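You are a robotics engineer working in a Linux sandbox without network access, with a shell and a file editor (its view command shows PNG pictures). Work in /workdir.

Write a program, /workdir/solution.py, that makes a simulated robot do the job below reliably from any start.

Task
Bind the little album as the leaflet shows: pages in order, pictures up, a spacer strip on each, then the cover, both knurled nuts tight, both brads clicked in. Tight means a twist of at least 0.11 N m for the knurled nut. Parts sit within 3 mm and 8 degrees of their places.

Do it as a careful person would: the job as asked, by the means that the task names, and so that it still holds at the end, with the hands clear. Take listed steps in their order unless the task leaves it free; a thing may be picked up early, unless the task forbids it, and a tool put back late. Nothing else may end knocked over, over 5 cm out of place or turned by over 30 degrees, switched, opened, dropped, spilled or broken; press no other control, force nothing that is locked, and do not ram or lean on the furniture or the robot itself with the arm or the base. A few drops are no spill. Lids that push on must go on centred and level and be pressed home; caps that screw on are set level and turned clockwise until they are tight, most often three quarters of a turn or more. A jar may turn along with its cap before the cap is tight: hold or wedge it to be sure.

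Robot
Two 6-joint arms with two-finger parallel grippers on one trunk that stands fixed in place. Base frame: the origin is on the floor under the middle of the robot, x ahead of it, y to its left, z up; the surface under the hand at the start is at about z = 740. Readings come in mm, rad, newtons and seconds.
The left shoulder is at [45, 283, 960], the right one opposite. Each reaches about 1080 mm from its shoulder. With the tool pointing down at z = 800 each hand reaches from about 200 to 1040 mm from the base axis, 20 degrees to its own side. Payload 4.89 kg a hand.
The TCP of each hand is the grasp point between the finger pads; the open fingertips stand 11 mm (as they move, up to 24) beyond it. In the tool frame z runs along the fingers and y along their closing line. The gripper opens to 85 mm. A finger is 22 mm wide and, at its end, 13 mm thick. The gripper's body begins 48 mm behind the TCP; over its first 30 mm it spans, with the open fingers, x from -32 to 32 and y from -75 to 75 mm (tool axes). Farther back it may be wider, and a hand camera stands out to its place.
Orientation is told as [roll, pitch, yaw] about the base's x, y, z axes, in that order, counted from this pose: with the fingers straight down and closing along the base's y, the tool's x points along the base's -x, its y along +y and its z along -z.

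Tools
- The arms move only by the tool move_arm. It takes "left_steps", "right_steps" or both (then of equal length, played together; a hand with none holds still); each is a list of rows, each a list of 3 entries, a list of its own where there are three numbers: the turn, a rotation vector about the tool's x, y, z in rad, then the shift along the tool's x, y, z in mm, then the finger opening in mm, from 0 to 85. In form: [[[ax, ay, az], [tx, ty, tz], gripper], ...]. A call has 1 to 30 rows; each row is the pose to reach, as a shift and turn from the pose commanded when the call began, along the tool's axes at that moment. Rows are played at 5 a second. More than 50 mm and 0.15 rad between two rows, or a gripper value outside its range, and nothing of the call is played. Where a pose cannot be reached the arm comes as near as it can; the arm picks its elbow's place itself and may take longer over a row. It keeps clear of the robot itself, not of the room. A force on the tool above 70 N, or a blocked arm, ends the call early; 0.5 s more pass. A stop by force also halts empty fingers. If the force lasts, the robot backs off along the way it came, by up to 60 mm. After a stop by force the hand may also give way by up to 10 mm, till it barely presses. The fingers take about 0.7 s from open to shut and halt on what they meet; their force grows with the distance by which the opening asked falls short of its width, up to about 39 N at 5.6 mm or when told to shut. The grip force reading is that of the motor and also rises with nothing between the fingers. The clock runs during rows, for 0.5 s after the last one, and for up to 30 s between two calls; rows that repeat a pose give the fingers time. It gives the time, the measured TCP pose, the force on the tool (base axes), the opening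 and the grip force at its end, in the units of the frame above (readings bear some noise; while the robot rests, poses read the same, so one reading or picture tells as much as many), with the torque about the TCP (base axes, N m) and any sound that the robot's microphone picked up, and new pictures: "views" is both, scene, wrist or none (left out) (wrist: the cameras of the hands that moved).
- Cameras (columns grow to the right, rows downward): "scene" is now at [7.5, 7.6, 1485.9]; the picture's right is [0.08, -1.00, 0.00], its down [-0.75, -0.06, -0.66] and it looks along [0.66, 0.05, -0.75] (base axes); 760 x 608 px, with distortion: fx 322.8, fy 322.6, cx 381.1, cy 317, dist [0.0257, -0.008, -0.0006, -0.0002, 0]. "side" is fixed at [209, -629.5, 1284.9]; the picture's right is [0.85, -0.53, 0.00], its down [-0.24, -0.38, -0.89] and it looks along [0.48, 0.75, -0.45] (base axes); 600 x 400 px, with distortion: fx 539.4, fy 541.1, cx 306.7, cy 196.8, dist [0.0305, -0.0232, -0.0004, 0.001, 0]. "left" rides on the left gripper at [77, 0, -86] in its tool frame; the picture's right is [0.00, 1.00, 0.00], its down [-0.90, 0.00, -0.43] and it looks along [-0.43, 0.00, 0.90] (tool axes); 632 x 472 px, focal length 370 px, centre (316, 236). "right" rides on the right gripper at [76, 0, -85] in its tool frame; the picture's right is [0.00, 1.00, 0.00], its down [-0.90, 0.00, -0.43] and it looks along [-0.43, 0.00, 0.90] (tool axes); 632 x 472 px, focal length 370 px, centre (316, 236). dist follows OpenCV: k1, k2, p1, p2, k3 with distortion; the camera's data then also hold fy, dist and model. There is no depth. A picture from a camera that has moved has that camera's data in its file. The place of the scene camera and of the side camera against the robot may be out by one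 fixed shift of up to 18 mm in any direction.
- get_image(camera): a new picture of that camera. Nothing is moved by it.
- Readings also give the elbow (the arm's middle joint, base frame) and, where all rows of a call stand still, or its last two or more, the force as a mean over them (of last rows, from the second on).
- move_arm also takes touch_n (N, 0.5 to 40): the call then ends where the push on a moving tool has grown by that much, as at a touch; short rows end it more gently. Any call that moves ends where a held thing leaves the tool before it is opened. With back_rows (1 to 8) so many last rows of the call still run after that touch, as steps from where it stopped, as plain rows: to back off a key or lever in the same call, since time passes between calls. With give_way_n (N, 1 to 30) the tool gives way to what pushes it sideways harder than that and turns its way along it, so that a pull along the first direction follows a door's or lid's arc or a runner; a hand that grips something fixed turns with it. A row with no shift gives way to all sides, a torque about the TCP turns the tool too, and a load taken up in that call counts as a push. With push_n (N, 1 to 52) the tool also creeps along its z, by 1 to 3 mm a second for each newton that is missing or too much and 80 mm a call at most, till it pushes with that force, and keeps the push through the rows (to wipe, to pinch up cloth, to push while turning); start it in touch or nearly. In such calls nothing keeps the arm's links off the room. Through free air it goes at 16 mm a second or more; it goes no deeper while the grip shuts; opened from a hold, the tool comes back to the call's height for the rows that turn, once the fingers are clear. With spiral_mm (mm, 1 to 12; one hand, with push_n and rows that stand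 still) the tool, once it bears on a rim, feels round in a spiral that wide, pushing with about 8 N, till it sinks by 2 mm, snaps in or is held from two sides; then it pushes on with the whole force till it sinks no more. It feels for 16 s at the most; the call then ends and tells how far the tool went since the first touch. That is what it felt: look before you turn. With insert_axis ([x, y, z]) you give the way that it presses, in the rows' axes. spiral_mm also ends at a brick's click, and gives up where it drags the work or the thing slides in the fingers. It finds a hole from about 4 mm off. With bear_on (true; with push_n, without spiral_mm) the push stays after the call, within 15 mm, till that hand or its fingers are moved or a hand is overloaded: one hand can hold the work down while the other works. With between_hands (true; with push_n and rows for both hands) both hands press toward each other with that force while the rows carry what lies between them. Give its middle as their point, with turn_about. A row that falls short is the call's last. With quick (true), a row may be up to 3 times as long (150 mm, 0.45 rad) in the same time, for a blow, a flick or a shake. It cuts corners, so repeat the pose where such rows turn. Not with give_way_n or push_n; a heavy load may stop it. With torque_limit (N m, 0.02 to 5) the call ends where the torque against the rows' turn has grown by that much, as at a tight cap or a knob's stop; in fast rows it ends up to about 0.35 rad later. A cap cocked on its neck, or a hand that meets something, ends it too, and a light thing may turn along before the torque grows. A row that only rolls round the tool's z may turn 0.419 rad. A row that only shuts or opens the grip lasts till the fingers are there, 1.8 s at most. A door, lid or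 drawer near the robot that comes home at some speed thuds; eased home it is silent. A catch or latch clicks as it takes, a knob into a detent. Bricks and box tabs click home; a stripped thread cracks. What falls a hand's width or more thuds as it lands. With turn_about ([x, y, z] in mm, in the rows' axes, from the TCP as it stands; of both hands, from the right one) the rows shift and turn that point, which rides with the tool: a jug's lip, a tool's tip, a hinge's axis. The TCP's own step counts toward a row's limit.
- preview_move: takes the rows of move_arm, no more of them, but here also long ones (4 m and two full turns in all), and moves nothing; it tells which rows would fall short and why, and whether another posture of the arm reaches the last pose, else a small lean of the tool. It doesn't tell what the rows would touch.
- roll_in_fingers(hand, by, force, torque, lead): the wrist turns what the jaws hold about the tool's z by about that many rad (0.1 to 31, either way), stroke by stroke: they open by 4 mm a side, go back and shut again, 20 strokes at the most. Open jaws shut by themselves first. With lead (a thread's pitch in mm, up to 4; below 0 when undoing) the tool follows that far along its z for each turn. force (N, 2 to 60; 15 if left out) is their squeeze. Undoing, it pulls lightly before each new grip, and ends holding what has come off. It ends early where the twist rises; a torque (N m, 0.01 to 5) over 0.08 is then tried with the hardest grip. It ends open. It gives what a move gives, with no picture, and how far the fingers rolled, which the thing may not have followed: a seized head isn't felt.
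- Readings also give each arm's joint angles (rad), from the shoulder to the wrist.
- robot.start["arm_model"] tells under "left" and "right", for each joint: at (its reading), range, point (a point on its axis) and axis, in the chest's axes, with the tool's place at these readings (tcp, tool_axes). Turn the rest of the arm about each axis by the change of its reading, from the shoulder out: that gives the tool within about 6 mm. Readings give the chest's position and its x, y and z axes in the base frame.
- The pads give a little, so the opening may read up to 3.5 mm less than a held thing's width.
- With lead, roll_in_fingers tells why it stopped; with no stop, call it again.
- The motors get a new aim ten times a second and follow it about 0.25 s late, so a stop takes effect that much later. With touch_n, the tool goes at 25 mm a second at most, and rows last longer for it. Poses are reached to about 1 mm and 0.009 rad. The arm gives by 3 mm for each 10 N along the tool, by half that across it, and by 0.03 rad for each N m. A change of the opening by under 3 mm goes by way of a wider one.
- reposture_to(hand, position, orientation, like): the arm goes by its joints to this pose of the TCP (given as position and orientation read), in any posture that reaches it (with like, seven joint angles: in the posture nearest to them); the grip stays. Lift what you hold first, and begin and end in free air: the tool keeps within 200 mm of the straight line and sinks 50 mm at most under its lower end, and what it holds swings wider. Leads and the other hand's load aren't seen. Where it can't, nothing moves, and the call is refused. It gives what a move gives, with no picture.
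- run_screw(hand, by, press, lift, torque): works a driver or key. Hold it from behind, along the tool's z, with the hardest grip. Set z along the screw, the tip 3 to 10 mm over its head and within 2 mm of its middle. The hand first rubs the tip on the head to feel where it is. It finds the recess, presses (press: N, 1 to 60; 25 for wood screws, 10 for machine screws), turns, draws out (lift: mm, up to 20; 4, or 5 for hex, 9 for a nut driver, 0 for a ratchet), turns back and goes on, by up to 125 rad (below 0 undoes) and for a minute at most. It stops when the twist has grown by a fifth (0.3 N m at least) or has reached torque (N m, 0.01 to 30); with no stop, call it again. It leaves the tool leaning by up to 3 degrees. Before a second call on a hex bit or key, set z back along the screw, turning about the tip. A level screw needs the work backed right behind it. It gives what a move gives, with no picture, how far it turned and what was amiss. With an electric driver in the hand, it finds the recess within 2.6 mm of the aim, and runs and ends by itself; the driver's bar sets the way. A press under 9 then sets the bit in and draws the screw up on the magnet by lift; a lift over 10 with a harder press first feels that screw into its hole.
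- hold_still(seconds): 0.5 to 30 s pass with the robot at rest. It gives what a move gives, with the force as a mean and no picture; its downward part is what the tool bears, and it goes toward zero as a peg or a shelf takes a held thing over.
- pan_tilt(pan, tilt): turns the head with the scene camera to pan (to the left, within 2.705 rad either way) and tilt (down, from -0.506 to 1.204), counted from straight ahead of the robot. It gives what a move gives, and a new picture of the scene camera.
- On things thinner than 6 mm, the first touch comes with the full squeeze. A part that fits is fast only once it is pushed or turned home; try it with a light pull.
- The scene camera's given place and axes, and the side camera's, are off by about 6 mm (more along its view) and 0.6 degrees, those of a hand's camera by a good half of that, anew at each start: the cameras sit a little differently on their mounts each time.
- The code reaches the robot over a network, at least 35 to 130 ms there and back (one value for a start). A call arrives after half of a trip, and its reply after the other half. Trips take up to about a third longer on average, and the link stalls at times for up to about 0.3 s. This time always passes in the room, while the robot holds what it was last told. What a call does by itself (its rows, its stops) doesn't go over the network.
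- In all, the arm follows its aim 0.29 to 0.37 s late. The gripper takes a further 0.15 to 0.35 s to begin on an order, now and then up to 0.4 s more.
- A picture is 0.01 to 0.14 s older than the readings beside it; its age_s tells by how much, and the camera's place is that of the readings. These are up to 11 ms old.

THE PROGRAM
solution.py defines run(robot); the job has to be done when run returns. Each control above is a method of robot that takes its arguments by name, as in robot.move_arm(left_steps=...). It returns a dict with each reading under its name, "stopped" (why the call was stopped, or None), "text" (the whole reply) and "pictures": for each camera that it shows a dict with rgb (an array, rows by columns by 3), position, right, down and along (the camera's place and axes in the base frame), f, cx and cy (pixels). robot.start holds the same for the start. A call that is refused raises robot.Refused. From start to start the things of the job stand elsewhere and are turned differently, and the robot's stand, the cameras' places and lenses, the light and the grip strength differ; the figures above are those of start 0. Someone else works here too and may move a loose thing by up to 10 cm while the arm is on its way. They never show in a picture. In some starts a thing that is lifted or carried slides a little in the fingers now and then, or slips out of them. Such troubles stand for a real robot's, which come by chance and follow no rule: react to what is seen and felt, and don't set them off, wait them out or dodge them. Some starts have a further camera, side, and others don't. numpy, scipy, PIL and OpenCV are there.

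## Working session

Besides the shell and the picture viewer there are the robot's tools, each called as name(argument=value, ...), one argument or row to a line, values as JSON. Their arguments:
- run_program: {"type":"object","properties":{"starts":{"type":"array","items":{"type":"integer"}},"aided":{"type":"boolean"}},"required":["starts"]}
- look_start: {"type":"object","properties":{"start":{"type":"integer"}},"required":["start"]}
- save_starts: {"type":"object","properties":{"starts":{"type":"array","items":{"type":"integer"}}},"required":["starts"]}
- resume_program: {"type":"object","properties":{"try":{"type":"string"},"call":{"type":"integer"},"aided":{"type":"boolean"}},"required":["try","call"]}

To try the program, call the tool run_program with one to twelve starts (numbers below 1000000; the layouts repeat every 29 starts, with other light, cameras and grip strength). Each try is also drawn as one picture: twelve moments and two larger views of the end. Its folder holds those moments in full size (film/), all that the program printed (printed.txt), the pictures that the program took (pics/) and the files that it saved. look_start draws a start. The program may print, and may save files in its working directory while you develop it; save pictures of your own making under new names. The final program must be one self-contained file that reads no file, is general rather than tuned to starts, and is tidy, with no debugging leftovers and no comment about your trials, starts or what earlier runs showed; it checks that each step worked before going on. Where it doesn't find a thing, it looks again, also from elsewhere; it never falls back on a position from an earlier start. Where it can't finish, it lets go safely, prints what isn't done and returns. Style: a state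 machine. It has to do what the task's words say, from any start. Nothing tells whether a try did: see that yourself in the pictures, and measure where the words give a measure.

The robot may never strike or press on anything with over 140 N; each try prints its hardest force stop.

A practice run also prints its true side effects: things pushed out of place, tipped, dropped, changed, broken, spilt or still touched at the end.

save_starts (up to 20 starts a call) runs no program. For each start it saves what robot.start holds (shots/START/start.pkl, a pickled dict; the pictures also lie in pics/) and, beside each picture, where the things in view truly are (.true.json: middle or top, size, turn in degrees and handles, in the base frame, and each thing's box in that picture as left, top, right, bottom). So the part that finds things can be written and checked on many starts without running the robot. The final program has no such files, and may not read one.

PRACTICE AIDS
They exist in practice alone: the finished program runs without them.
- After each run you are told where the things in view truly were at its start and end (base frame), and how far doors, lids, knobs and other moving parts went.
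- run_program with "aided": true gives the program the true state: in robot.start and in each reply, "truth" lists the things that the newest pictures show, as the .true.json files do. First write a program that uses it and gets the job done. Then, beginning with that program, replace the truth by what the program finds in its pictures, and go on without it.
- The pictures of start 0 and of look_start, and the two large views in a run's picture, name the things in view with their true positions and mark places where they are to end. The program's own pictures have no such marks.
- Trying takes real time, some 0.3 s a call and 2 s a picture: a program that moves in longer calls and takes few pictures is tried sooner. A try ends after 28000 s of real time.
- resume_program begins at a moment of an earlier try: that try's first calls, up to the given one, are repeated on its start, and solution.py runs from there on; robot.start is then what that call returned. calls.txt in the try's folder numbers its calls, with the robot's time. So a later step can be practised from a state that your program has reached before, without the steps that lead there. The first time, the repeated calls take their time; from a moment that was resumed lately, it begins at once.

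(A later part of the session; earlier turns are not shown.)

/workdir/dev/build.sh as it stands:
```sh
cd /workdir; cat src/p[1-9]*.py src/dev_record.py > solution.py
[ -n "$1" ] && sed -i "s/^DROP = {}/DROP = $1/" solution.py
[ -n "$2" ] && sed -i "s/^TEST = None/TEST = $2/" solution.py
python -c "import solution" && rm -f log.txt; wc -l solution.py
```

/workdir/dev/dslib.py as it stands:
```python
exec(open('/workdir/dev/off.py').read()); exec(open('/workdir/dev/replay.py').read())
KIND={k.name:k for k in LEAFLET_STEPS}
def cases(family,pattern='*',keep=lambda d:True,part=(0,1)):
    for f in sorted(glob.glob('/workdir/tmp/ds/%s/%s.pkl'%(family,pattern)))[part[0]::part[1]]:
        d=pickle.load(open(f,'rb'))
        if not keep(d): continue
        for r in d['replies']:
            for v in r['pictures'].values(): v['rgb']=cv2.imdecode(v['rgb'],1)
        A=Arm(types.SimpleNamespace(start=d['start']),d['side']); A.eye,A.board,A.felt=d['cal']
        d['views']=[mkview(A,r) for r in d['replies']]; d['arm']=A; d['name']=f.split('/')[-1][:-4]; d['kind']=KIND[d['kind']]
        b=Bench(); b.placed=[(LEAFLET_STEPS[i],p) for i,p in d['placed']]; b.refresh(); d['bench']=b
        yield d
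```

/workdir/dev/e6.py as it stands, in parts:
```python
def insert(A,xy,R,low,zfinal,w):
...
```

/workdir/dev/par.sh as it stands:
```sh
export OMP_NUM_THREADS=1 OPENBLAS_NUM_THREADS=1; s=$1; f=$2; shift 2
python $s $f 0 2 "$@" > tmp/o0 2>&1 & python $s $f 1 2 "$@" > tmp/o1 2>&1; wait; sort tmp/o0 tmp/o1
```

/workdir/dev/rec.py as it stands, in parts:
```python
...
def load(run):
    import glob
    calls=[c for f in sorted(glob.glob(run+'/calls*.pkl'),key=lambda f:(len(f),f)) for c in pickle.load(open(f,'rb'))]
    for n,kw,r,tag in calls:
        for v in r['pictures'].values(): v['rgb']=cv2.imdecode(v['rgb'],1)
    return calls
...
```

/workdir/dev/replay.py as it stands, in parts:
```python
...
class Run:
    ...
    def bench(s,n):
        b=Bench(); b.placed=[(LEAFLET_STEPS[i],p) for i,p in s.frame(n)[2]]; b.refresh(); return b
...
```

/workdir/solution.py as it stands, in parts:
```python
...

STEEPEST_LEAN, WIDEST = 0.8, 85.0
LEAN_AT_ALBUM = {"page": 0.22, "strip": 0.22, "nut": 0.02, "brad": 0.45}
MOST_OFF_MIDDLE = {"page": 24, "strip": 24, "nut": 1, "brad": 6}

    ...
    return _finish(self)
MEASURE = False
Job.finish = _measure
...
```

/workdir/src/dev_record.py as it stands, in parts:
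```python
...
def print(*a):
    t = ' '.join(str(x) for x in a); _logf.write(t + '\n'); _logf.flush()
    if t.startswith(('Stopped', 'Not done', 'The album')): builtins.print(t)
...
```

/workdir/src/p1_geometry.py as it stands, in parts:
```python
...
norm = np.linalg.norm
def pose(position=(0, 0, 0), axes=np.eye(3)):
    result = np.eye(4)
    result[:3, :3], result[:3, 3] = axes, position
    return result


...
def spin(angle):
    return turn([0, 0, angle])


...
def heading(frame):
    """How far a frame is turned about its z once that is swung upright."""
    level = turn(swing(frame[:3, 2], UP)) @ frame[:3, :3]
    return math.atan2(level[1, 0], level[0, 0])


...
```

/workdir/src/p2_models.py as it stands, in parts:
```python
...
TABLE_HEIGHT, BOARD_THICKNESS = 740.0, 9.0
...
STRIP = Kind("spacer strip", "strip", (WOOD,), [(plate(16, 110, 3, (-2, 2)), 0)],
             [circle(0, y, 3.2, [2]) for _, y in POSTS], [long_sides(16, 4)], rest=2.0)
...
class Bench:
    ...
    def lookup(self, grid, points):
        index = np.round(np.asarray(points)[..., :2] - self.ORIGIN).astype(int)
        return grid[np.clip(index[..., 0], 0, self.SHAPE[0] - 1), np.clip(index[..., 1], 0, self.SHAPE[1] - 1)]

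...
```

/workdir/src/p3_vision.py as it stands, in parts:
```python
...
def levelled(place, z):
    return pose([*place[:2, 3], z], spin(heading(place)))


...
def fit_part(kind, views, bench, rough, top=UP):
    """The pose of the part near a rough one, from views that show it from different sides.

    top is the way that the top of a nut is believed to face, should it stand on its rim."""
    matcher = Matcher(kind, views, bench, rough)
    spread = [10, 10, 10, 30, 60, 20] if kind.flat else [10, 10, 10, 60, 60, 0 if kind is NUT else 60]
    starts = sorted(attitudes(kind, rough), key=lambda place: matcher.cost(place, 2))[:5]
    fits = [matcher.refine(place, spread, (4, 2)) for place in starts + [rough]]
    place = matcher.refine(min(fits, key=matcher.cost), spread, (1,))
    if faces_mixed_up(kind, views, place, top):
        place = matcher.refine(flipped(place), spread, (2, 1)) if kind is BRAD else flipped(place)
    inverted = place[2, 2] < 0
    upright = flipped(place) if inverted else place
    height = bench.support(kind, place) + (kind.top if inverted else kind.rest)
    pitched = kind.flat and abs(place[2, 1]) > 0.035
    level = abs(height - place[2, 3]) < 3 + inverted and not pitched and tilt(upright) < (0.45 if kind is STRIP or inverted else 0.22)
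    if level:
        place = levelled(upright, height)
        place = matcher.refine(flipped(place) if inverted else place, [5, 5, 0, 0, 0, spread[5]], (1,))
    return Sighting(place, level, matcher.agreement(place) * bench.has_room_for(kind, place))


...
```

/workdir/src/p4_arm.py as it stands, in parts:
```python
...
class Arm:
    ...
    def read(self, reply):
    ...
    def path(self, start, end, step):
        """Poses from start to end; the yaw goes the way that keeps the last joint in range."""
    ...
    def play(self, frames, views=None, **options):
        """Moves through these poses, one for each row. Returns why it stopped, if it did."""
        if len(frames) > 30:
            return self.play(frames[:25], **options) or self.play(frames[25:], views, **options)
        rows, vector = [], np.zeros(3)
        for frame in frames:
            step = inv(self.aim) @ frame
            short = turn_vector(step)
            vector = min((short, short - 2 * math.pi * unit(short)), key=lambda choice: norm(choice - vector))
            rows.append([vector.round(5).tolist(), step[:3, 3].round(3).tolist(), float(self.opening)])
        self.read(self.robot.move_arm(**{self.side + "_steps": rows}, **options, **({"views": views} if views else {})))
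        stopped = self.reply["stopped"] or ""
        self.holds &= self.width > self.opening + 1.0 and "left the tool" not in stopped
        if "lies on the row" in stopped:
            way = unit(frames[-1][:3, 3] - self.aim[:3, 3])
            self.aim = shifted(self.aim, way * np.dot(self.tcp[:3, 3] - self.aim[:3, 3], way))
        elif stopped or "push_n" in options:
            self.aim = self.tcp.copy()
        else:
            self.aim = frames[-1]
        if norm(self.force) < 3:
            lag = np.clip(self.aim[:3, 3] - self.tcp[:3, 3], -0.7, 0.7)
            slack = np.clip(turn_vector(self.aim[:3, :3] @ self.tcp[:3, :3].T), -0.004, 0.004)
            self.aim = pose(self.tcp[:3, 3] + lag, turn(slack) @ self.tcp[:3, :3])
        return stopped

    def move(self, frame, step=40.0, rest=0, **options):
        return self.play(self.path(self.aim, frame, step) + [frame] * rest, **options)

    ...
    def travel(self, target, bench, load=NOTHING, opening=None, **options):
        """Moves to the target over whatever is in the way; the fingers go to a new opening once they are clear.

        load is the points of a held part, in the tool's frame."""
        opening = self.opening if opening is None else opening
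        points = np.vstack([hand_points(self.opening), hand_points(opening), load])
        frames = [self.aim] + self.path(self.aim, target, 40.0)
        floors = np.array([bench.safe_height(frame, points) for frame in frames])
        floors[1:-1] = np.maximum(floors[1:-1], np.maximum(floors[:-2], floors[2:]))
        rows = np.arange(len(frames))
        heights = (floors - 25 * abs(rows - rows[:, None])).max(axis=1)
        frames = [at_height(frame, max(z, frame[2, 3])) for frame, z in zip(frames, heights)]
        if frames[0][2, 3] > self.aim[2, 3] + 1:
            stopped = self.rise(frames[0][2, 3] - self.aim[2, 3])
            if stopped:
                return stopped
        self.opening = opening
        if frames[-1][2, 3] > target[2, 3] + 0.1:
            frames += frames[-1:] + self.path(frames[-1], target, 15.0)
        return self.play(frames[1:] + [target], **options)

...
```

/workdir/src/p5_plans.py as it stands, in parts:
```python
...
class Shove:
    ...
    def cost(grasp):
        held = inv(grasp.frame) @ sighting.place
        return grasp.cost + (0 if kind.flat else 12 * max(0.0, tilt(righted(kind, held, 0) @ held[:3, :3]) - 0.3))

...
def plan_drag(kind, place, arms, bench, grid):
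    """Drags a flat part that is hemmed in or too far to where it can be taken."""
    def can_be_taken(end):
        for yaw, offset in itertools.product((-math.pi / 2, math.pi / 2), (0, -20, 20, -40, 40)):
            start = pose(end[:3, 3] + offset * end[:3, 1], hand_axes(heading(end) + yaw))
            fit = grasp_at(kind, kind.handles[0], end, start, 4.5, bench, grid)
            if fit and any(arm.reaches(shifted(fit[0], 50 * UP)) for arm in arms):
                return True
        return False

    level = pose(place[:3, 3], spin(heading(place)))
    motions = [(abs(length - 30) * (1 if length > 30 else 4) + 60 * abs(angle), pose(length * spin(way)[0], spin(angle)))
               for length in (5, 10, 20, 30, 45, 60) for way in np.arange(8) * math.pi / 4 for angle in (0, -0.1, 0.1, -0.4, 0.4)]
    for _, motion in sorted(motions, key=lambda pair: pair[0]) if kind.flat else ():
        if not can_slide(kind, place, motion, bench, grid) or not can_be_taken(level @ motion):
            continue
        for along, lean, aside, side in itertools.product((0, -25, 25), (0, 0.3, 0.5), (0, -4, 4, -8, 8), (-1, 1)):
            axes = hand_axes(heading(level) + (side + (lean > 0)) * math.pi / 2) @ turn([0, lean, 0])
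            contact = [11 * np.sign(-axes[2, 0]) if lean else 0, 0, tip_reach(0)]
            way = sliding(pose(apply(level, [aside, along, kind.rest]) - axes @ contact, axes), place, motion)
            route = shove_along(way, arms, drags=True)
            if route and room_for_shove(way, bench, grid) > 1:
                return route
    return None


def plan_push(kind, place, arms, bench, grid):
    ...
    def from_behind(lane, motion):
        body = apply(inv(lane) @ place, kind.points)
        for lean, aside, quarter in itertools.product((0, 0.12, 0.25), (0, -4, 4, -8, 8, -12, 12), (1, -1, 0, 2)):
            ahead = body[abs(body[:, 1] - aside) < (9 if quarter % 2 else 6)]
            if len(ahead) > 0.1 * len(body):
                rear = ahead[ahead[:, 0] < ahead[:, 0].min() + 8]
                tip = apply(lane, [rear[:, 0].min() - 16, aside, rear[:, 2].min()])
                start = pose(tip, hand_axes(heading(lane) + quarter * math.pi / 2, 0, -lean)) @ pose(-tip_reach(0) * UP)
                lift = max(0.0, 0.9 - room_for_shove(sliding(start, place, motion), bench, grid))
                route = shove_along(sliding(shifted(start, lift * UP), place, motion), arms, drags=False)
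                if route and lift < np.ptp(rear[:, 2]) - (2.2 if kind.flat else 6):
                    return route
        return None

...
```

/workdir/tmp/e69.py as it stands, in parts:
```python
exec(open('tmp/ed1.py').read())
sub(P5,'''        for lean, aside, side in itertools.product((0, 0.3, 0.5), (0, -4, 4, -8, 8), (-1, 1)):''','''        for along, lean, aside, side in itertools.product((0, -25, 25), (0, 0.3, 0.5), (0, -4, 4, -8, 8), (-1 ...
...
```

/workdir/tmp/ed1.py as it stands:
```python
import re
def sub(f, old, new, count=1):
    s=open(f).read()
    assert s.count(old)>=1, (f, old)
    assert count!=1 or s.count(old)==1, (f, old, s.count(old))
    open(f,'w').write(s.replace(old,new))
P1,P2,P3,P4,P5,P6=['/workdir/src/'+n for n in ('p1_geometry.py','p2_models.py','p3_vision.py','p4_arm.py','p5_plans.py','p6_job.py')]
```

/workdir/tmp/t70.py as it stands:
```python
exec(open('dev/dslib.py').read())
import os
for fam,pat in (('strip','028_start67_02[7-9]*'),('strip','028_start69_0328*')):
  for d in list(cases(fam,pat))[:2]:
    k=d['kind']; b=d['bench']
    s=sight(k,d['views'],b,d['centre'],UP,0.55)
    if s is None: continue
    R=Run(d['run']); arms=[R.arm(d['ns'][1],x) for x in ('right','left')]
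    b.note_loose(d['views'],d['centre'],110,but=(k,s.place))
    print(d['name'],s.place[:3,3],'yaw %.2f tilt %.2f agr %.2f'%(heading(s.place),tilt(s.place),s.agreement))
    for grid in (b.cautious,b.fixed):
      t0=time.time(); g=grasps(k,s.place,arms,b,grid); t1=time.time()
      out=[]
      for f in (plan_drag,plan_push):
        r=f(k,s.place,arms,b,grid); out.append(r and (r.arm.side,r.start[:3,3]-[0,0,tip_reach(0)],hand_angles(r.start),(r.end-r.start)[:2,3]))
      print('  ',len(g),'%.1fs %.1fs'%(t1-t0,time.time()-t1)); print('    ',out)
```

```bash
cd /workdir && python dev/rec.py runs/030_start62 2 0.8 - 102 103 112 113 && python - <<'EOF'
import sys; sys.path.insert(0,'dev')
import pickle
C=pickle.load(open('runs/030_start62/calls0.pkl','rb'))
print([l for l in C[109][2]['text'].split('\n') if not l.startswith(('right','chest','head','truth'))])
for n in (103,113):
    print([(t['centre'],t['yaw'],t['tilt']) for t in C[n][2]['truth'] if t['name'] in('spacer strip','album project board')])
EOF
grep -h -A8 "shove False" runs/028*/log.txt | grep "shove False\|touch_n': 4" | cut -c1-200 | head -40
```

```text
['time_s: 309.0', 'left_position: [410.2, -176.7, 768.0]', 'left_orientation: [0.0, 0.002, -3.049]', 'left_wrist_force: [-0.5, 0.0, 0.9]', 'left_wrist_torque: [0.01, -0.02, 0.02]', 'left_grip_width: 11.8', 'left_grip_force: 2.4', 'left_joint angles: [0.845, 0.744, 0.0, 1.562, 2.306, 1.573, -2.203]', 'left_elbow: [246.7, 197.7, 1272.6]', "left joints allow a turn about the tool's z of: [0.698, -5.236]", 'stops so far: 1, the hardest at 70 N', 'stopped in row 6 (left hand): the force on the tool passed its limit at 70 N (the readings are from after the stop); the commanded pose is now the measured one']
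[([531.0, -465.0, 749.0], -40.0, 10), ([409.0, -119.0, 742.0], 95.0, 0), ([685.0, -485.0, 748.0], -80.0, 6), ([614.0, -397.0, 751.0], -76.0, 0), ([652.0, -93.0, 760.0], -90.0, 0), ([593.0, -94.0, 750.0], -90.0, 0)]
[([531.0, -465.0, 749.0], -40.0, 10), ([408.0, -107.0, 742.0], 95.0, 0), ([685.0, -485.0, 748.0], -80.0, 6), ([614.0, -397.0, 751.0], -76.0, 0), ([652.0, -93.0, 760.0], -90.0, 0), ([593.0, -94.0, 750.0], -90.0, 0)]
 * shove False [-107.14  -42.29   25.1 ] [-2.42  0.    0.  ] [-133.56  -12.25   25.1 ]
   #54 t166 l n10 g0 {'touch_n': 4} [599.4, -7.3, 774.1] [0.001, 0.002, -2.419] w 0.1 17.9 F [1.0, 0.3, -0.5] Tz 0.02 
 * shove False [ -55.66 -197.76   36.48] [2.55 0.   0.  ] [ -33.5  -164.46   36.48]
   #119 t318 r n11 g0 {'touch_n': 4} [685.7, -183.1, 787.4] [-0.001, 0.0, 2.557] w 0.0 18.0 F [0.3, -0.5, 0.5] Tz -0.01 ['stopped in row 5 (right hand): the force on the tool changed by as much as was
 * shove False [ -34.47 -278.21   25.1 ] [1.7 0.  0. ] [   5.18 -272.94   25.1 ]
   #203 t533 r n11 g0 {'touch_n': 4} [714.9, -270.3, 774.9] [-0.002, 0.004, 1.708] w 0.0 18.1 F [-0.2, 0.4, -1.3] Tz -0.01 ['stopped in row 7 (right hand): the force on the tool changed by as much as 
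 * shove False [ -50.27 -281.5    26.43] [-0.07  0.    0.  ] [ -53.03 -321.4    26.43]
   #254 t650 r n10 g0 {'touch_n': 4} [680.4, -315.8, 776.7] [-0.002, -0.003, -0.064] w 0.0 17.7 F [0.2, 1.5, 3.2] Tz -0.03 
 * shove False [-176.35 -382.23   18.84] [1.73 0.   0.  ] [-136.84 -375.97   18.84]
   #336 t834 r n10 g0 {'touch_n': 4} [596.7, -371.4, 768.2] [0.002, -0.007, 1.739] w 0.1 18.7 F [0.2, 0.2, 1.0] Tz -0.02 
 * shove False [ 80.32 -63.05  29.59] [ 2.36  0.   -0.12] [108.61 -34.76  29.59]
   #401 t1003 r n10 g0 {'touch_n': 4} [836.4, -32.6, 780.2] [-0.084, 0.086, 2.358] w 0.0 17.9 F [-0.2, -0.7, 0.5] Tz -0.04 ['stopped in row 10 (right hand): the force on the tool changed by as much as
 * shove False [  29.54 -405.78   16.1 ] [1.57 0.   0.  ] [  69.54 -405.78   16.1 ]
   #519 t1270 r n10 g0 {'touch_n': 4} [803.5, -399.9, 765.3] [0.0, 0.005, 1.574] w 0.2 17.6 F [0.1, -0.1, 0.1] Tz 0.03 
 * shove False [ 20.09 -86.67  29.2 ] [1.57 0.   0.  ] [ 60.09 -86.67  29.2 ]
   #603 t1458 r n10 g0 {'touch_n': 4} [786.2, -81.2, 778.5] [0.004, 0.0, 1.583] w 0.2 17.6 F [0.4, 0.1, 0.6] Tz 0.0 ['stopped in row 10 (right hand): the force on the tool changed by as much as was as
 * shove False [ 55.16 -52.93  25.1 ] [0. 0. 0.] [ 95.16 -52.93  25.1 ]
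   #636 t1536 r n11 g0 {'touch_n': 4} [826.8, -47.4, 774.5] [-0.002, 0.0, 0.002] w 0.0 18.0 F [0.7, -0.4, 0.0] Tz 0.0 
 * shove False [-95.16 -31.65  25.1 ] [-2.63  0.    0.  ] [-114.82    3.19   25.1 ]
   #54 t161 l n10 g0 {'touch_n': 4} [617.4, 7.3, 775.7] [0.002, 0.002, -2.632] w 0.0 17.9 F [0.8, -0.8, 1.9] Tz -0.01 
 * shove False [  50.26 -249.75   25.1 ] [0.03 0.   0.  ] [  49.24 -209.76   25.1 ]
   #119 t314 r n10 g0 {'touch_n': 4} [780.6, -220.8, 774.9] [0.004, -0.002, 0.021] w 0.0 18.6 F [-0.1, -0.5, 0.5] Tz -0.02 ['stopped in row 8 (right hand): the force on the tool changed by as much as 
 * shove False [ -48.06 -325.25   25.1 ] [0.02 0.   0.  ] [ -48.73 -285.25   25.1 ]
   #167 t418 r n11 g0 {'touch_n': 4} [682.8, -279.3, 774.1] [0.003, -0.002, 0.01] w 0.0 18.8 F [-0.7, 0.0, -0.4] Tz 0.0 
 * shove False [48.82 73.62 25.1 ] [0.57 0.   0.  ] [70.47 39.98 25.1 ]
   #50 t153 r n10 g0 {'touch_n': 4} [738.9, 68.3, 774.6] [-0.002, 0.005, 0.573] w 0.0 29.2 F [-0.3, -0.9, -0.3] Tz -0.02 ['stopped in row 6 (right hand): the force on the tool changed by as much as wa
 * shove False [-132.26   -2.96   25.1 ] [2.49 0.   0.  ] [-108.13   28.94   25.1 ]
   #91 t253 r n10 g0 {'touch_n': 4} [558.3, 12.5, 775.6] [-0.004, 0.0, 2.49] w 0.0 28.8 F [1.0, -0.4, 0.1] Tz 0.01 ['stopped in row 6 (right hand): the force on the tool changed by as much as was aske
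 * shove False [ -30.7  -255.51   25.1 ] [1.01 0.   0.  ] [   3.19 -276.77   25.1 ]
   #169 t462 r n10 g0 {'touch_n': 4} [686.3, -271.6, 775.5] [-0.002, -0.002, 1.014] w 0.0 28.8 F [-1.3, 0.3, 3.7] Tz -0.01 
 * shove False [ 143.41 -379.22   25.1 ] [0.38 0.   0.  ] [ 128.75 -342.     25.1 ]
   #214 t581 r n10 g0 {'touch_n': 4} [812.1, -337.6, 774.0] [0.0, 0.002, 0.373] w 0.0 28.7 F [0.5, 0.9, 0.5] Tz 0.0 
 * shove False [-86.17  54.52  25.1 ] [-0.45  0.    0.  ] [-103.6    18.52   25.1 ]
   #51 t157 r n10 g0 {'touch_n': 4} [579.6, -27.0, 774.1] [0.0, -0.002, -0.447] w 0.0 23.4 F [0.7, -0.5, 1.0] Tz -0.01 
 * shove False [ 122.87 -113.26   34.1 ] [-0.1  0.   0. ] [  83.06 -109.37   34.1 ]
   #95 t264 r n10 g0 {'touch_n': 4} [778.9, -154.6, 784.3] [0.0, 0.0, -0.089] w 0.0 23.1 F [0.3, 0.1, -0.1] Tz 0.0 ['stopped in row 10 (right hand): the force on the tool changed by as much as was ask
 * shove False [-157.63  -53.84   25.1 ] [-0.33  0.    0.  ] [-170.66  -91.66   25.1 ]
   #140 t371 r n10 g0 {'touch_n': 4} [519.0, -110.1, 774.8] [-0.003, -0.002, -0.327] w 0.0 23.5 F [0.6, 0.8, 0.4] Tz 0.04 ['stopped in row 5 (right hand): the force on the tool changed by as much as w
 * shove False [-55.51 -88.72  25.1 ] [-0.  0.  0.] [-55.28 -33.72  25.1 ]
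   #191 t484 r n14 g0 {'touch_n': 4} [624.0, -121.2, 774.5] [0.005, -0.004, -0.002] w 0.2 23.0 F [0.5, -0.6, -0.5] Tz 0.0 ['stopped in row 6 (right hand): the force on the tool changed by as much as w
```

View /workdir/tmp/m.png

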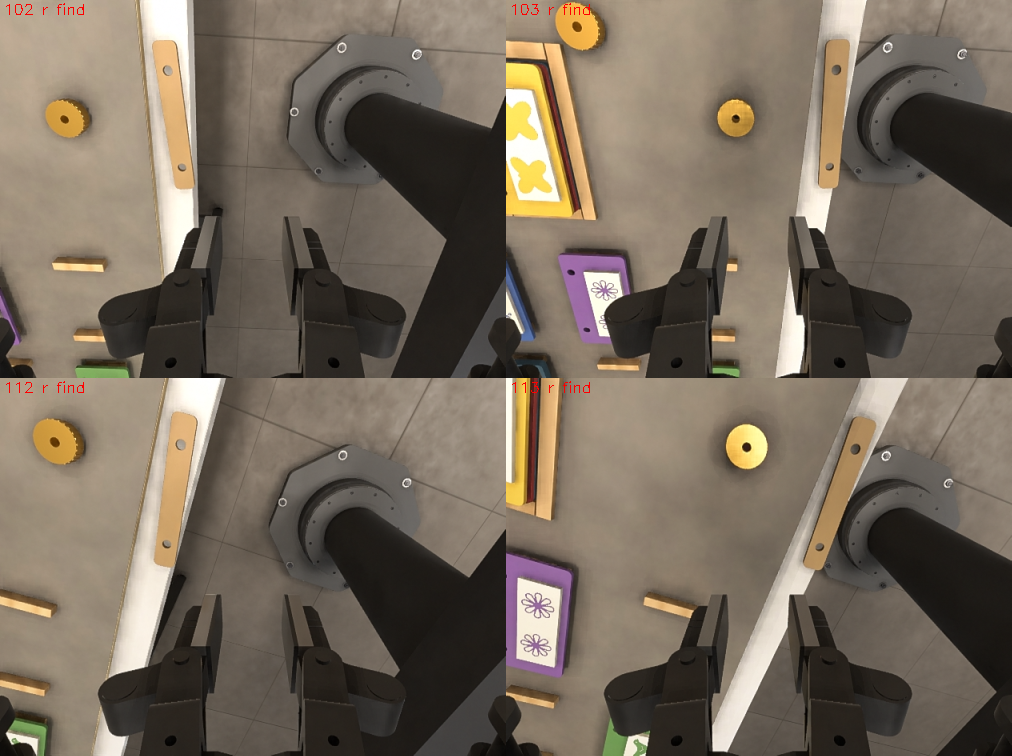

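```bash
cd /workdir && cp -r src dev/bak4 && cat > tmp/e70.py <<'EOF'
exec(open('tmp/ed1.py').read())
sub(P4,'''            return self.play(frames[:25], **options) or self.play(frames[25:], views, **options)''',
'''            return self.play(frames[:25], **options) or self.follow(frames[25:], views=views, **options)''')
sub(P4,'''    def move(self, frame, step=40.0, rest=0, **options):''','''    def follow(self, frames, **options):
        """Plays poses that were planned from somewhere near the present one."""
        return self.play(self.path(self.aim, frames[0], 48.0) + frames[1:], **options)

    def move(self, frame, step=40.0, rest=0, **options):''')
sub(P4,'''        return self.play(frames[1:] + [target], **options)''','''        return self.follow(frames[1:] + [target], **options)''')
sub(P5,'''        for lean, aside, quarter in itertools.product((0, 0.12, 0.25), (0, -4, 4, -8, 8, -12, 12), (1, -1, 0, 2)):''',
'''        for quarter, lean, aside in itertools.product((0, 2, 1, -1), (0, 0.12, 0.25), (0, -4, 4, -8, 8, -12, 12)):''')
sub(P5,'''lift = max(0.0, 0.9 - room_for_shove''','''lift = max(0.0, 1.3 - room_for_shove''')
sub(P5,'''(2.2 if kind.flat else 6)''','''(1.8 if kind.flat else 6)''')
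sub(P5,'''    motions = [(abs(length - 30) * (1 if length > 30 else 4) + 60 * abs(angle), pose(length * spin(way)[0], spin(angle)))
               for length in (5, 10, 20, 30, 45, 60) for way in np.arange(8) * math.pi / 4 for angle in (0, -0.1, 0.1, -0.4, 0.4)]
    for _, motion in sorted(motions, key=lambda pair: pair[0]) if kind.flat else ():
''','''    motions = [pose(length * spin(way)[0], spin(angle)) for length in (5, 10, 20, 30, 45, 60)
               for way in np.arange(8) * math.pi / 4 for angle in (0, -0.1, 0.1, -0.4, 0.4)]
    for motion in sorted(motions, key=cost) if kind.flat else ():
''')
sub(P5,'''    def can_be_taken(end):''','''    def cost(motion):
        extra = norm(motion[:3, 3]) - 30
        return max(extra, -4 * extra) + 60 * abs(heading(motion)) + 0.1 * norm((level @ motion)[:2, 3] - [-40, 0])

    def can_be_taken(end):''')
sub(P3,'''    if level:
        place = levelled(upright, height)''','''    floor = bench.lookup(bench.floor, place[:3, 3]) + kind.rest
    if kind is STRIP and not pitched and abs(place[2, 3] - floor) < 1.5:
        level, height = True, floor
    if level:
        place = levelled(upright, height)''')
EOF
cat tmp/t33.py; python dev/collect.py 'runs/030*' | tail -3; ls tmp/ds/strip | wc -l; sh dev/par.sh tmp/t33.py strip '*' > tmp/strip_before.txt; python tmp/e70.py; wc -l tmp/strip_before.txt
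```

```text
# sight() on recorded cases: python tmp/t33.py family part parts [pattern] [all]
exec(open('dev/dslib.py').read())
pat=sys.argv[4] if len(sys.argv)>4 else '*'; ALL=len(sys.argv)>5
for d in cases(sys.argv[1],pat,part=(int(sys.argv[2]),int(sys.argv[3]))):
    t0=time.time(); k=d['kind']
    s=sight(k,d['views'],d['bench'],d['centre'],UP,0.55)
    off=norm((d['true']-d['centre'])[:2]) if d['true'] is not None else 999
    if s is None:
        if off<110: print(d['name'],k.name,'NONE true',d['true'],d['tilt'],'off %.0f'%off,flush=True)
        continue
    err=apply(s.place,[0,0,-2*(k is BRAD)])-(d['true'] if d['true'] is not None else 0); tl=math.degrees(tilt(s.place))
    dt=abs(tl-(d['tilt'] or 0)); 
    if k is STRIP: dt=min(dt,abs(180-tl-(d['tilt'] or 0)))
    ok=s.agreement>(0.7 if s.level else 0.62)
    if ALL or not ok and off<110 or ok and (norm(err[:2])>1.8 or abs(err[2])>3 or dt>12):
        print(d['name'],k.name,'ok' if ok else 'REJ','true',d['true'],d['tilt'],'off %.0f'%off,'seen tilt %.0f'%tl,int(s.level),'err',err,'agr %.2f'%s.agreement,'%.1fs'%(time.time()-t0),flush=True)
030_start62 23; 030_start63 20; 030_start64 20; 030_start67 15; 030_start70 18; 030_start76 25; 030_start77 18; 030_start83 22; 637
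Still running in the background as job /tmp/bash_jobs.1000/32487be39889 (pid 6336).
```

```bash
cd /workdir && cat /tmp/bash_jobs.1000/32487be39889/stdout | tail -3; cat /tmp/bash_jobs.1000/32487be39889/stderr; cut -c1-170 tmp/strip_before.txt | tail -70; sh dev/build.sh
```

```text
030_start62 23; 030_start63 20; 030_start64 20; 030_start67 15; 030_start70 18; 030_start76 25; 030_start77 18; 030_start83 22; 637
51 tmp/strip_before.txt
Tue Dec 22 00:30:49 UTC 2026
016_start65_0101 spacer strip ok true [20.76 -0.64 10.7 ] 0 off 2 seen tilt 20 0 err [-0.47  1.38  2.79] agr 0.99 2.8s
016_start65_0167 spacer strip ok true [20.77  0.36 14.7 ] 0 off 2 seen tilt 18 0 err [-0.74  0.58  0.84] agr 0.99 2.8s
016_start81_0055 spacer strip ok true [20.09 -0.25 10.7 ] 0 off 1 seen tilt 22 0 err [-0.24  0.87  2.75] agr 0.99 2.4s
021_start43_0103 spacer strip ok true [ 44.76 -18.01   3.9 ] 18 off 3 seen tilt 0 1 err [0.2  0.18 2.8 ] agr 0.90 2.7s
026_start68_0230 spacer strip ok true [ 11.34 -29.07  38.9 ] 51 off 29 seen tilt 52 0 err [ 1.22 25.21 -1.17] agr 0.91 2.8s
026_start68_0243 spacer strip ok true [ 12.34 -29.07  38.9 ] 49 off 31 seen tilt 50 0 err [ 1.44 24.92 -0.55] agr 0.92 3.1s
026_start68_0249 spacer strip ok true [ 12.34 -29.07  38.9 ] 49 off 31 seen tilt 50 0 err [ 1.28 17.51  0.42] agr 0.91 3.2s
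026_start68_0255 spacer strip ok true [ 12.34 -29.07  38.9 ] 49 off 31 seen tilt 50 0 err [ 1.77 25.1  -0.91] agr 0.92 3.0s
026_start68_0268 spacer strip ok true [ 12.34 -29.07  38.9 ] 49 off 31 seen tilt 50 0 err [ 0.95 24.79 -1.77] agr 0.93 2.7s
026_start68_0281 spacer strip ok true [ 11.34 -29.07  38.9 ] 49 off 31 seen tilt 50 0 err [ 1.52 18.88  0.65] agr 0.91 3.2s
026_start68_0293 spacer strip ok true [ 11.73 -28.47  38.9 ] 49 off 31 seen tilt 50 0 err [ 1.69 24.41 -1.1 ] agr 0.92 3.0s
026_start71_0266 spacer strip NONE true [  8.97 -81.07  26.  ] 26 off 82
026_start72_0331 spacer strip ok true [-41.72  38.9    4.8 ] 23 off 74 seen tilt 0 1 err [0.71 0.07 1.9 ] agr 0.95 8.6s
026_start72_0333 spacer strip ok true [-41.72  38.9    4.8 ] 23 off 2 seen tilt 0 1 err [-1.11  0.47  1.9 ] agr 0.95 2.7s
026_start78_0062 spacer strip ok true [-54.6  -27.36   3.9 ] 17 off 1 seen tilt 0 1 err [ 0.2  0.3 -1.9] agr 0.93 2.0s
027_start62_0069 spacer strip ok true [42.2 -9.7  4.9] 23 off 21 seen tilt 0 1 err [ 0.1  -0.49  1.8 ] agr 0.90 2.9s
027_start62_0071 spacer strip ok true [42.2 -9.7  4.9] 23 off 8 seen tilt 2 0 err [ 0.74 -0.07 -1.48] agr 0.97 3.2s
027_start62_0142 spacer strip ok true [42.2 -9.7  4.9] 23 off 41 seen tilt 0 1 err [ 0.27 -0.47  1.8 ] agr 0.87 2.7s
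027_start62_0144 spacer strip ok true [42.2 -9.7  4.9] 23 off 4 seen tilt 0 1 err [ 1.42 -0.69  1.8 ] agr 0.96 3.1s
027_start62_0153 spacer strip ok true [42.2 -9.7  4.9] 23 off 3 seen tilt 0 1 err [ 1.02 -0.65  1.8 ] agr 0.95 2.8s
027_start62_0159 spacer strip ok true [42.2 -9.7  4.9] 23 off 32 seen tilt 10 0 err [ 0.48  0.51 -1.4 ] agr 0.98 2.5s
027_start62_0161 spacer strip ok true [42.2 -9.7  4.9] 23 off 4 seen tilt 0 1 err [ 1.3  -0.62  1.8 ] agr 0.95 3.1s
027_start62_0170 spacer strip ok true [44.2  -9.68  4.9 ] 21 off 1 seen tilt 0 1 err [ 0.37 -0.83  1.8 ] agr 0.96 2.5s
027_start62_0176 spacer strip ok true [45.2  -9.67  3.9 ] 19 off 30 seen tilt 0 1 err [ 0.61 -0.2   2.8 ] agr 0.93 2.0s
027_start62_0178 spacer strip ok true [45.2  -9.67  3.9 ] 19 off 6 seen tilt 0 1 err [ 1.13 -0.75  2.8 ] agr 0.96 2.9s
027_start62_0185 spacer strip ok true [45.2  -9.67  3.9 ] 19 off 31 seen tilt 6 0 err [ 0.48  0.77 -0.59] agr 0.98 2.2s
027_start62_0187 spacer strip ok true [45.2  -9.67  3.9 ] 19 off 2 seen tilt 0 1 err [ 1.02 -0.56  2.8 ] agr 0.97 3.0s
027_start62_0193 spacer strip ok true [46.2  -9.66  3.9 ] 18 off 31 seen tilt 0 1 err [-0.26  0.67 -1.9 ] agr 0.94 2.1s
027_start62_0195 spacer strip ok true [46.2  -9.66  3.9 ] 18 off 5 seen tilt 0 1 err [-0.26  0.31 -1.9 ] agr 0.93 3.0s
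027_start62_0202 spacer strip ok true [46.2  -9.66  3.9 ] 18 off 30 seen tilt 0 1 err [ 0.15  0.78 -1.9 ] agr 0.97 2.5s
027_start62_0205 spacer strip ok true [46.2  -9.66  3.9 ] 18 off 2 seen tilt 0 1 err [ 0.4   0.02 -1.9 ] agr 0.97 2.7s
027_start62_0211 spacer strip ok true [47.2  -9.65  3.9 ] 17 off 30 seen tilt 0 1 err [-0.39  0.61 -1.9 ] agr 0.95 2.4s
027_start62_0213 spacer strip ok true [47.2  -9.65  3.9 ] 17 off 5 seen tilt 0 1 err [-0.11  0.06 -1.9 ] agr 0.89 2.8s
027_start63_0086 spacer strip ok true [-37.72  20.78   7.7 ] 18 off 44 seen tilt 31 0 err [-0.49 -0.57  2.31] agr 0.94 2.8s
027_start69_0261 spacer strip ok true [   7.95 -111.03    7.8 ] 33 off 71 seen tilt 26 0 err [ 4.54 11.69 -0.09] agr 0.94 7.2s
027_start80_0125 spacer strip ok true [ -62.87 -111.5     1.8 ] 0 off 97 seen tilt 12 0 err [ 1.6  -0.83  5.51] agr 0.96 7.1s
027_start86_0291 spacer strip ok true [  -5.34 -109.1     4.1 ] 177 off 109 seen tilt 30 0 err [ 8.59 16.57 -0.07] agr 0.86 5.7s
028_start69_0221 spacer strip ok true [ -51.26 -393.01   -2.3 ] 7 off 9 seen tilt 22 0 err [-0.21  0.14 -0.21] agr 0.91 2.3s
028_start69_0249 spacer strip ok true [ 11.08 -92.08  18.7 ] 18 off 90 seen tilt 11 0 err [ 2.15 11.55  6.21] agr 1.00 5.1s
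028_start69_0251 spacer strip ok true [ 11.08 -92.08  18.7 ] 18 off 10 seen tilt 19 0 err [ -4.46 -20.06  -6.13] agr 0.89 2.8s
028_start69_0328 spacer strip ok true [ 134.85 -300.22   -7.3 ] 0 off 6 seen tilt 27 0 err [0.01 0.49 2.32] agr 0.95 2.2s
028_start73_0255 spacer strip ok true [ -19.44 -393.02   -2.2 ] 6 off 20 seen tilt 20 0 err [-0.12 -0.26  0.82] agr 0.93 1.8s
030_start63_0186 spacer strip ok true [ -65.11 -351.39    1.7 ] 0 off 8 seen tilt 15 0 err [-0.03  0.41  0.97] agr 0.96 2.5s
030_start67_0185 spacer strip ok true [ 162.58 -309.64   -7.  ] 0 off 9 seen tilt 34 0 err [ 0.46 -0.56 -0.17] agr 0.90 2.0s
030_start67_0193 spacer strip ok true [ 189.7 -323.4   -7. ] 0 off 2 seen tilt 49 0 err [ 0.74 -0.7   0.09] agr 0.92 2.5s
030_start67_0200 spacer strip ok true [ 215.81 -336.17   -7.  ] 0 off 6 seen tilt 44 0 err [ 0.22 -0.73 -0.28] agr 0.93 1.9s
030_start67_0208 spacer strip ok true [ 225.07 -365.09   -7.  ] 0 off 7 seen tilt 46 0 err [ 0.48 -0.66 -1.01] agr 0.93 1.9s
030_start67_0214 spacer strip ok true [ 235.31 -393.     -7.  ] 0 off 6 seen tilt 41 0 err [-0.14 -0.37  0.97] agr 0.90 2.2s
030_start67_0220 spacer strip ok true [ 243.55 -419.93   -7.  ] 0 off 1 seen tilt 27 0 err [ 0.93 -0.54 -0.13] agr 0.91 2.3s
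030_start76_0185 spacer strip ok true [ 172.62 -288.96   -7.  ] 0 off 15 seen tilt 44 0 err [ 0.4   1.06 -0.28] agr 0.95 1.6s
030_start76_0193 spacer strip ok true [ 188.49 -313.05   -7.  ] 0 off 9 seen tilt 42 0 err [-0.4   0.11  0.25] agr 0.92 1.7s
1914 solution.py
```

```bash
cd /workdir && cat > tmp/e71.py <<'EOF'
exec(open('tmp/ed1.py').read())
sub(P3,'''    floor = bench.lookup(bench.floor, place[:3, 3]) + kind.rest
    if kind is STRIP and not pitched and abs(place[2, 3] - floor) < 1.5:
        level, height = True, floor
''','''    # Against the bright table a strip looks narrow, as if it were rolled; but one that lies this low cannot be.
    if kind is STRIP and not pitched and place[2, 3] < kind.rest + 2.5 - BOARD_THICKNESS:
        level, height = True, kind.rest - BOARD_THICKNESS
''')
EOF
python tmp/e71.py; sh dev/build.sh; sh dev/par.sh tmp/t33.py strip '0[23][80]_start[67][4679]*' | cut -c1-170; python tmp/t70.py
```

```text
1914 solution.py
028_start69_0221 spacer strip ok true [ -51.26 -393.01   -2.3 ] 7 off 9 seen tilt 22 0 err [-0.21  0.14 -0.21] agr 0.91 2.3s
028_start69_0249 spacer strip ok true [ 11.08 -92.08  18.7 ] 18 off 90 seen tilt 11 0 err [ 2.15 11.55  6.21] agr 1.00 4.7s
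028_start69_0251 spacer strip ok true [ 11.08 -92.08  18.7 ] 18 off 10 seen tilt 19 0 err [ -4.46 -20.06  -6.13] agr 0.89 3.0s
028_start69_0328 spacer strip ok true [ 134.85 -300.22   -7.3 ] 0 off 6 seen tilt 27 0 err [0.01 0.49 2.32] agr 0.95 2.1s
028_start67_0270 [ 140.48 -292.32   -7.  ] yaw 0.04 tilt 0.00 agr 0.90
   0 0.3s 9.0s
     [('right', array([ 141.54, -317.29,   -5.  ]), array([-1.53,  0.  ,  0.  ]), array([  1.9 , -44.96])), None]
   0 0.2s 5.2s
     [('right', array([ 140.48, -292.32,   -5.  ]), array([-1.53,  0.  ,  0.  ]), array([20.3 , 22.09])), ('right', array([ 137.49, -221.38,   -7.7 ]), array([0.04, 0.  , 0.  ]), array([  2.32, -54.95]))]
028_start67_0272 [ 139.86 -292.51   -7.  ] yaw 0.05 tilt 0.00 agr 0.86
   0 0.3s 8.7s
     [('right', array([ 141.  , -317.48,   -5.  ]), array([-1.53,  0.  ,  0.  ]), array([  2.06, -44.95])), None]
   0 0.3s 4.8s
     [('right', array([ 139.86, -292.51,   -5.  ]), array([-1.53,  0.  ,  0.  ]), array([20.22, 22.16])), ('right', array([ 140.61, -221.4 ,   -7.7 ]), array([0.05, 0.  , 0.  ]), array([  2.51, -54.94]))]
028_start69_0328 [ 134.85 -299.73   -4.98] yaw 0.01 tilt 0.47 agr 0.95
   0 0.4s 6.1s
     [None, None]
   0 0.2s 12.6s
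     [('right', array([ 142.85, -299.63,   -2.98]), array([-1.56,  0.  ,  0.  ]), array([20.95, 21.47])), ('right', array([ 136.01, -228.56,   -5.13]), array([-1.56, -0.  , -0.25]), array([  0.91, -74.99]))]
```

```bash
cd /workdir && cat > tmp/e72.py <<'EOF'
exec(open('tmp/ed1.py').read())
sub(P5,'''0.1 * norm((level @ motion)[:2, 3] - [-40, 0])''','''0.1 * norm((level @ motion)[:2, 3] - OPEN_FELT)''')
sub(P5,'''STEEPEST_LEAN, WIDEST = 0.8, 85.0
''','''STEEPEST_LEAN, WIDEST = 0.8, 85.0
OPEN_FELT = (-10, -300)
''')
EOF
python tmp/e72.py; sh dev/build.sh; sed -i 's/^MEASURE = False/MEASURE = True/' solution.py
```

```text
1915 solution.py
```

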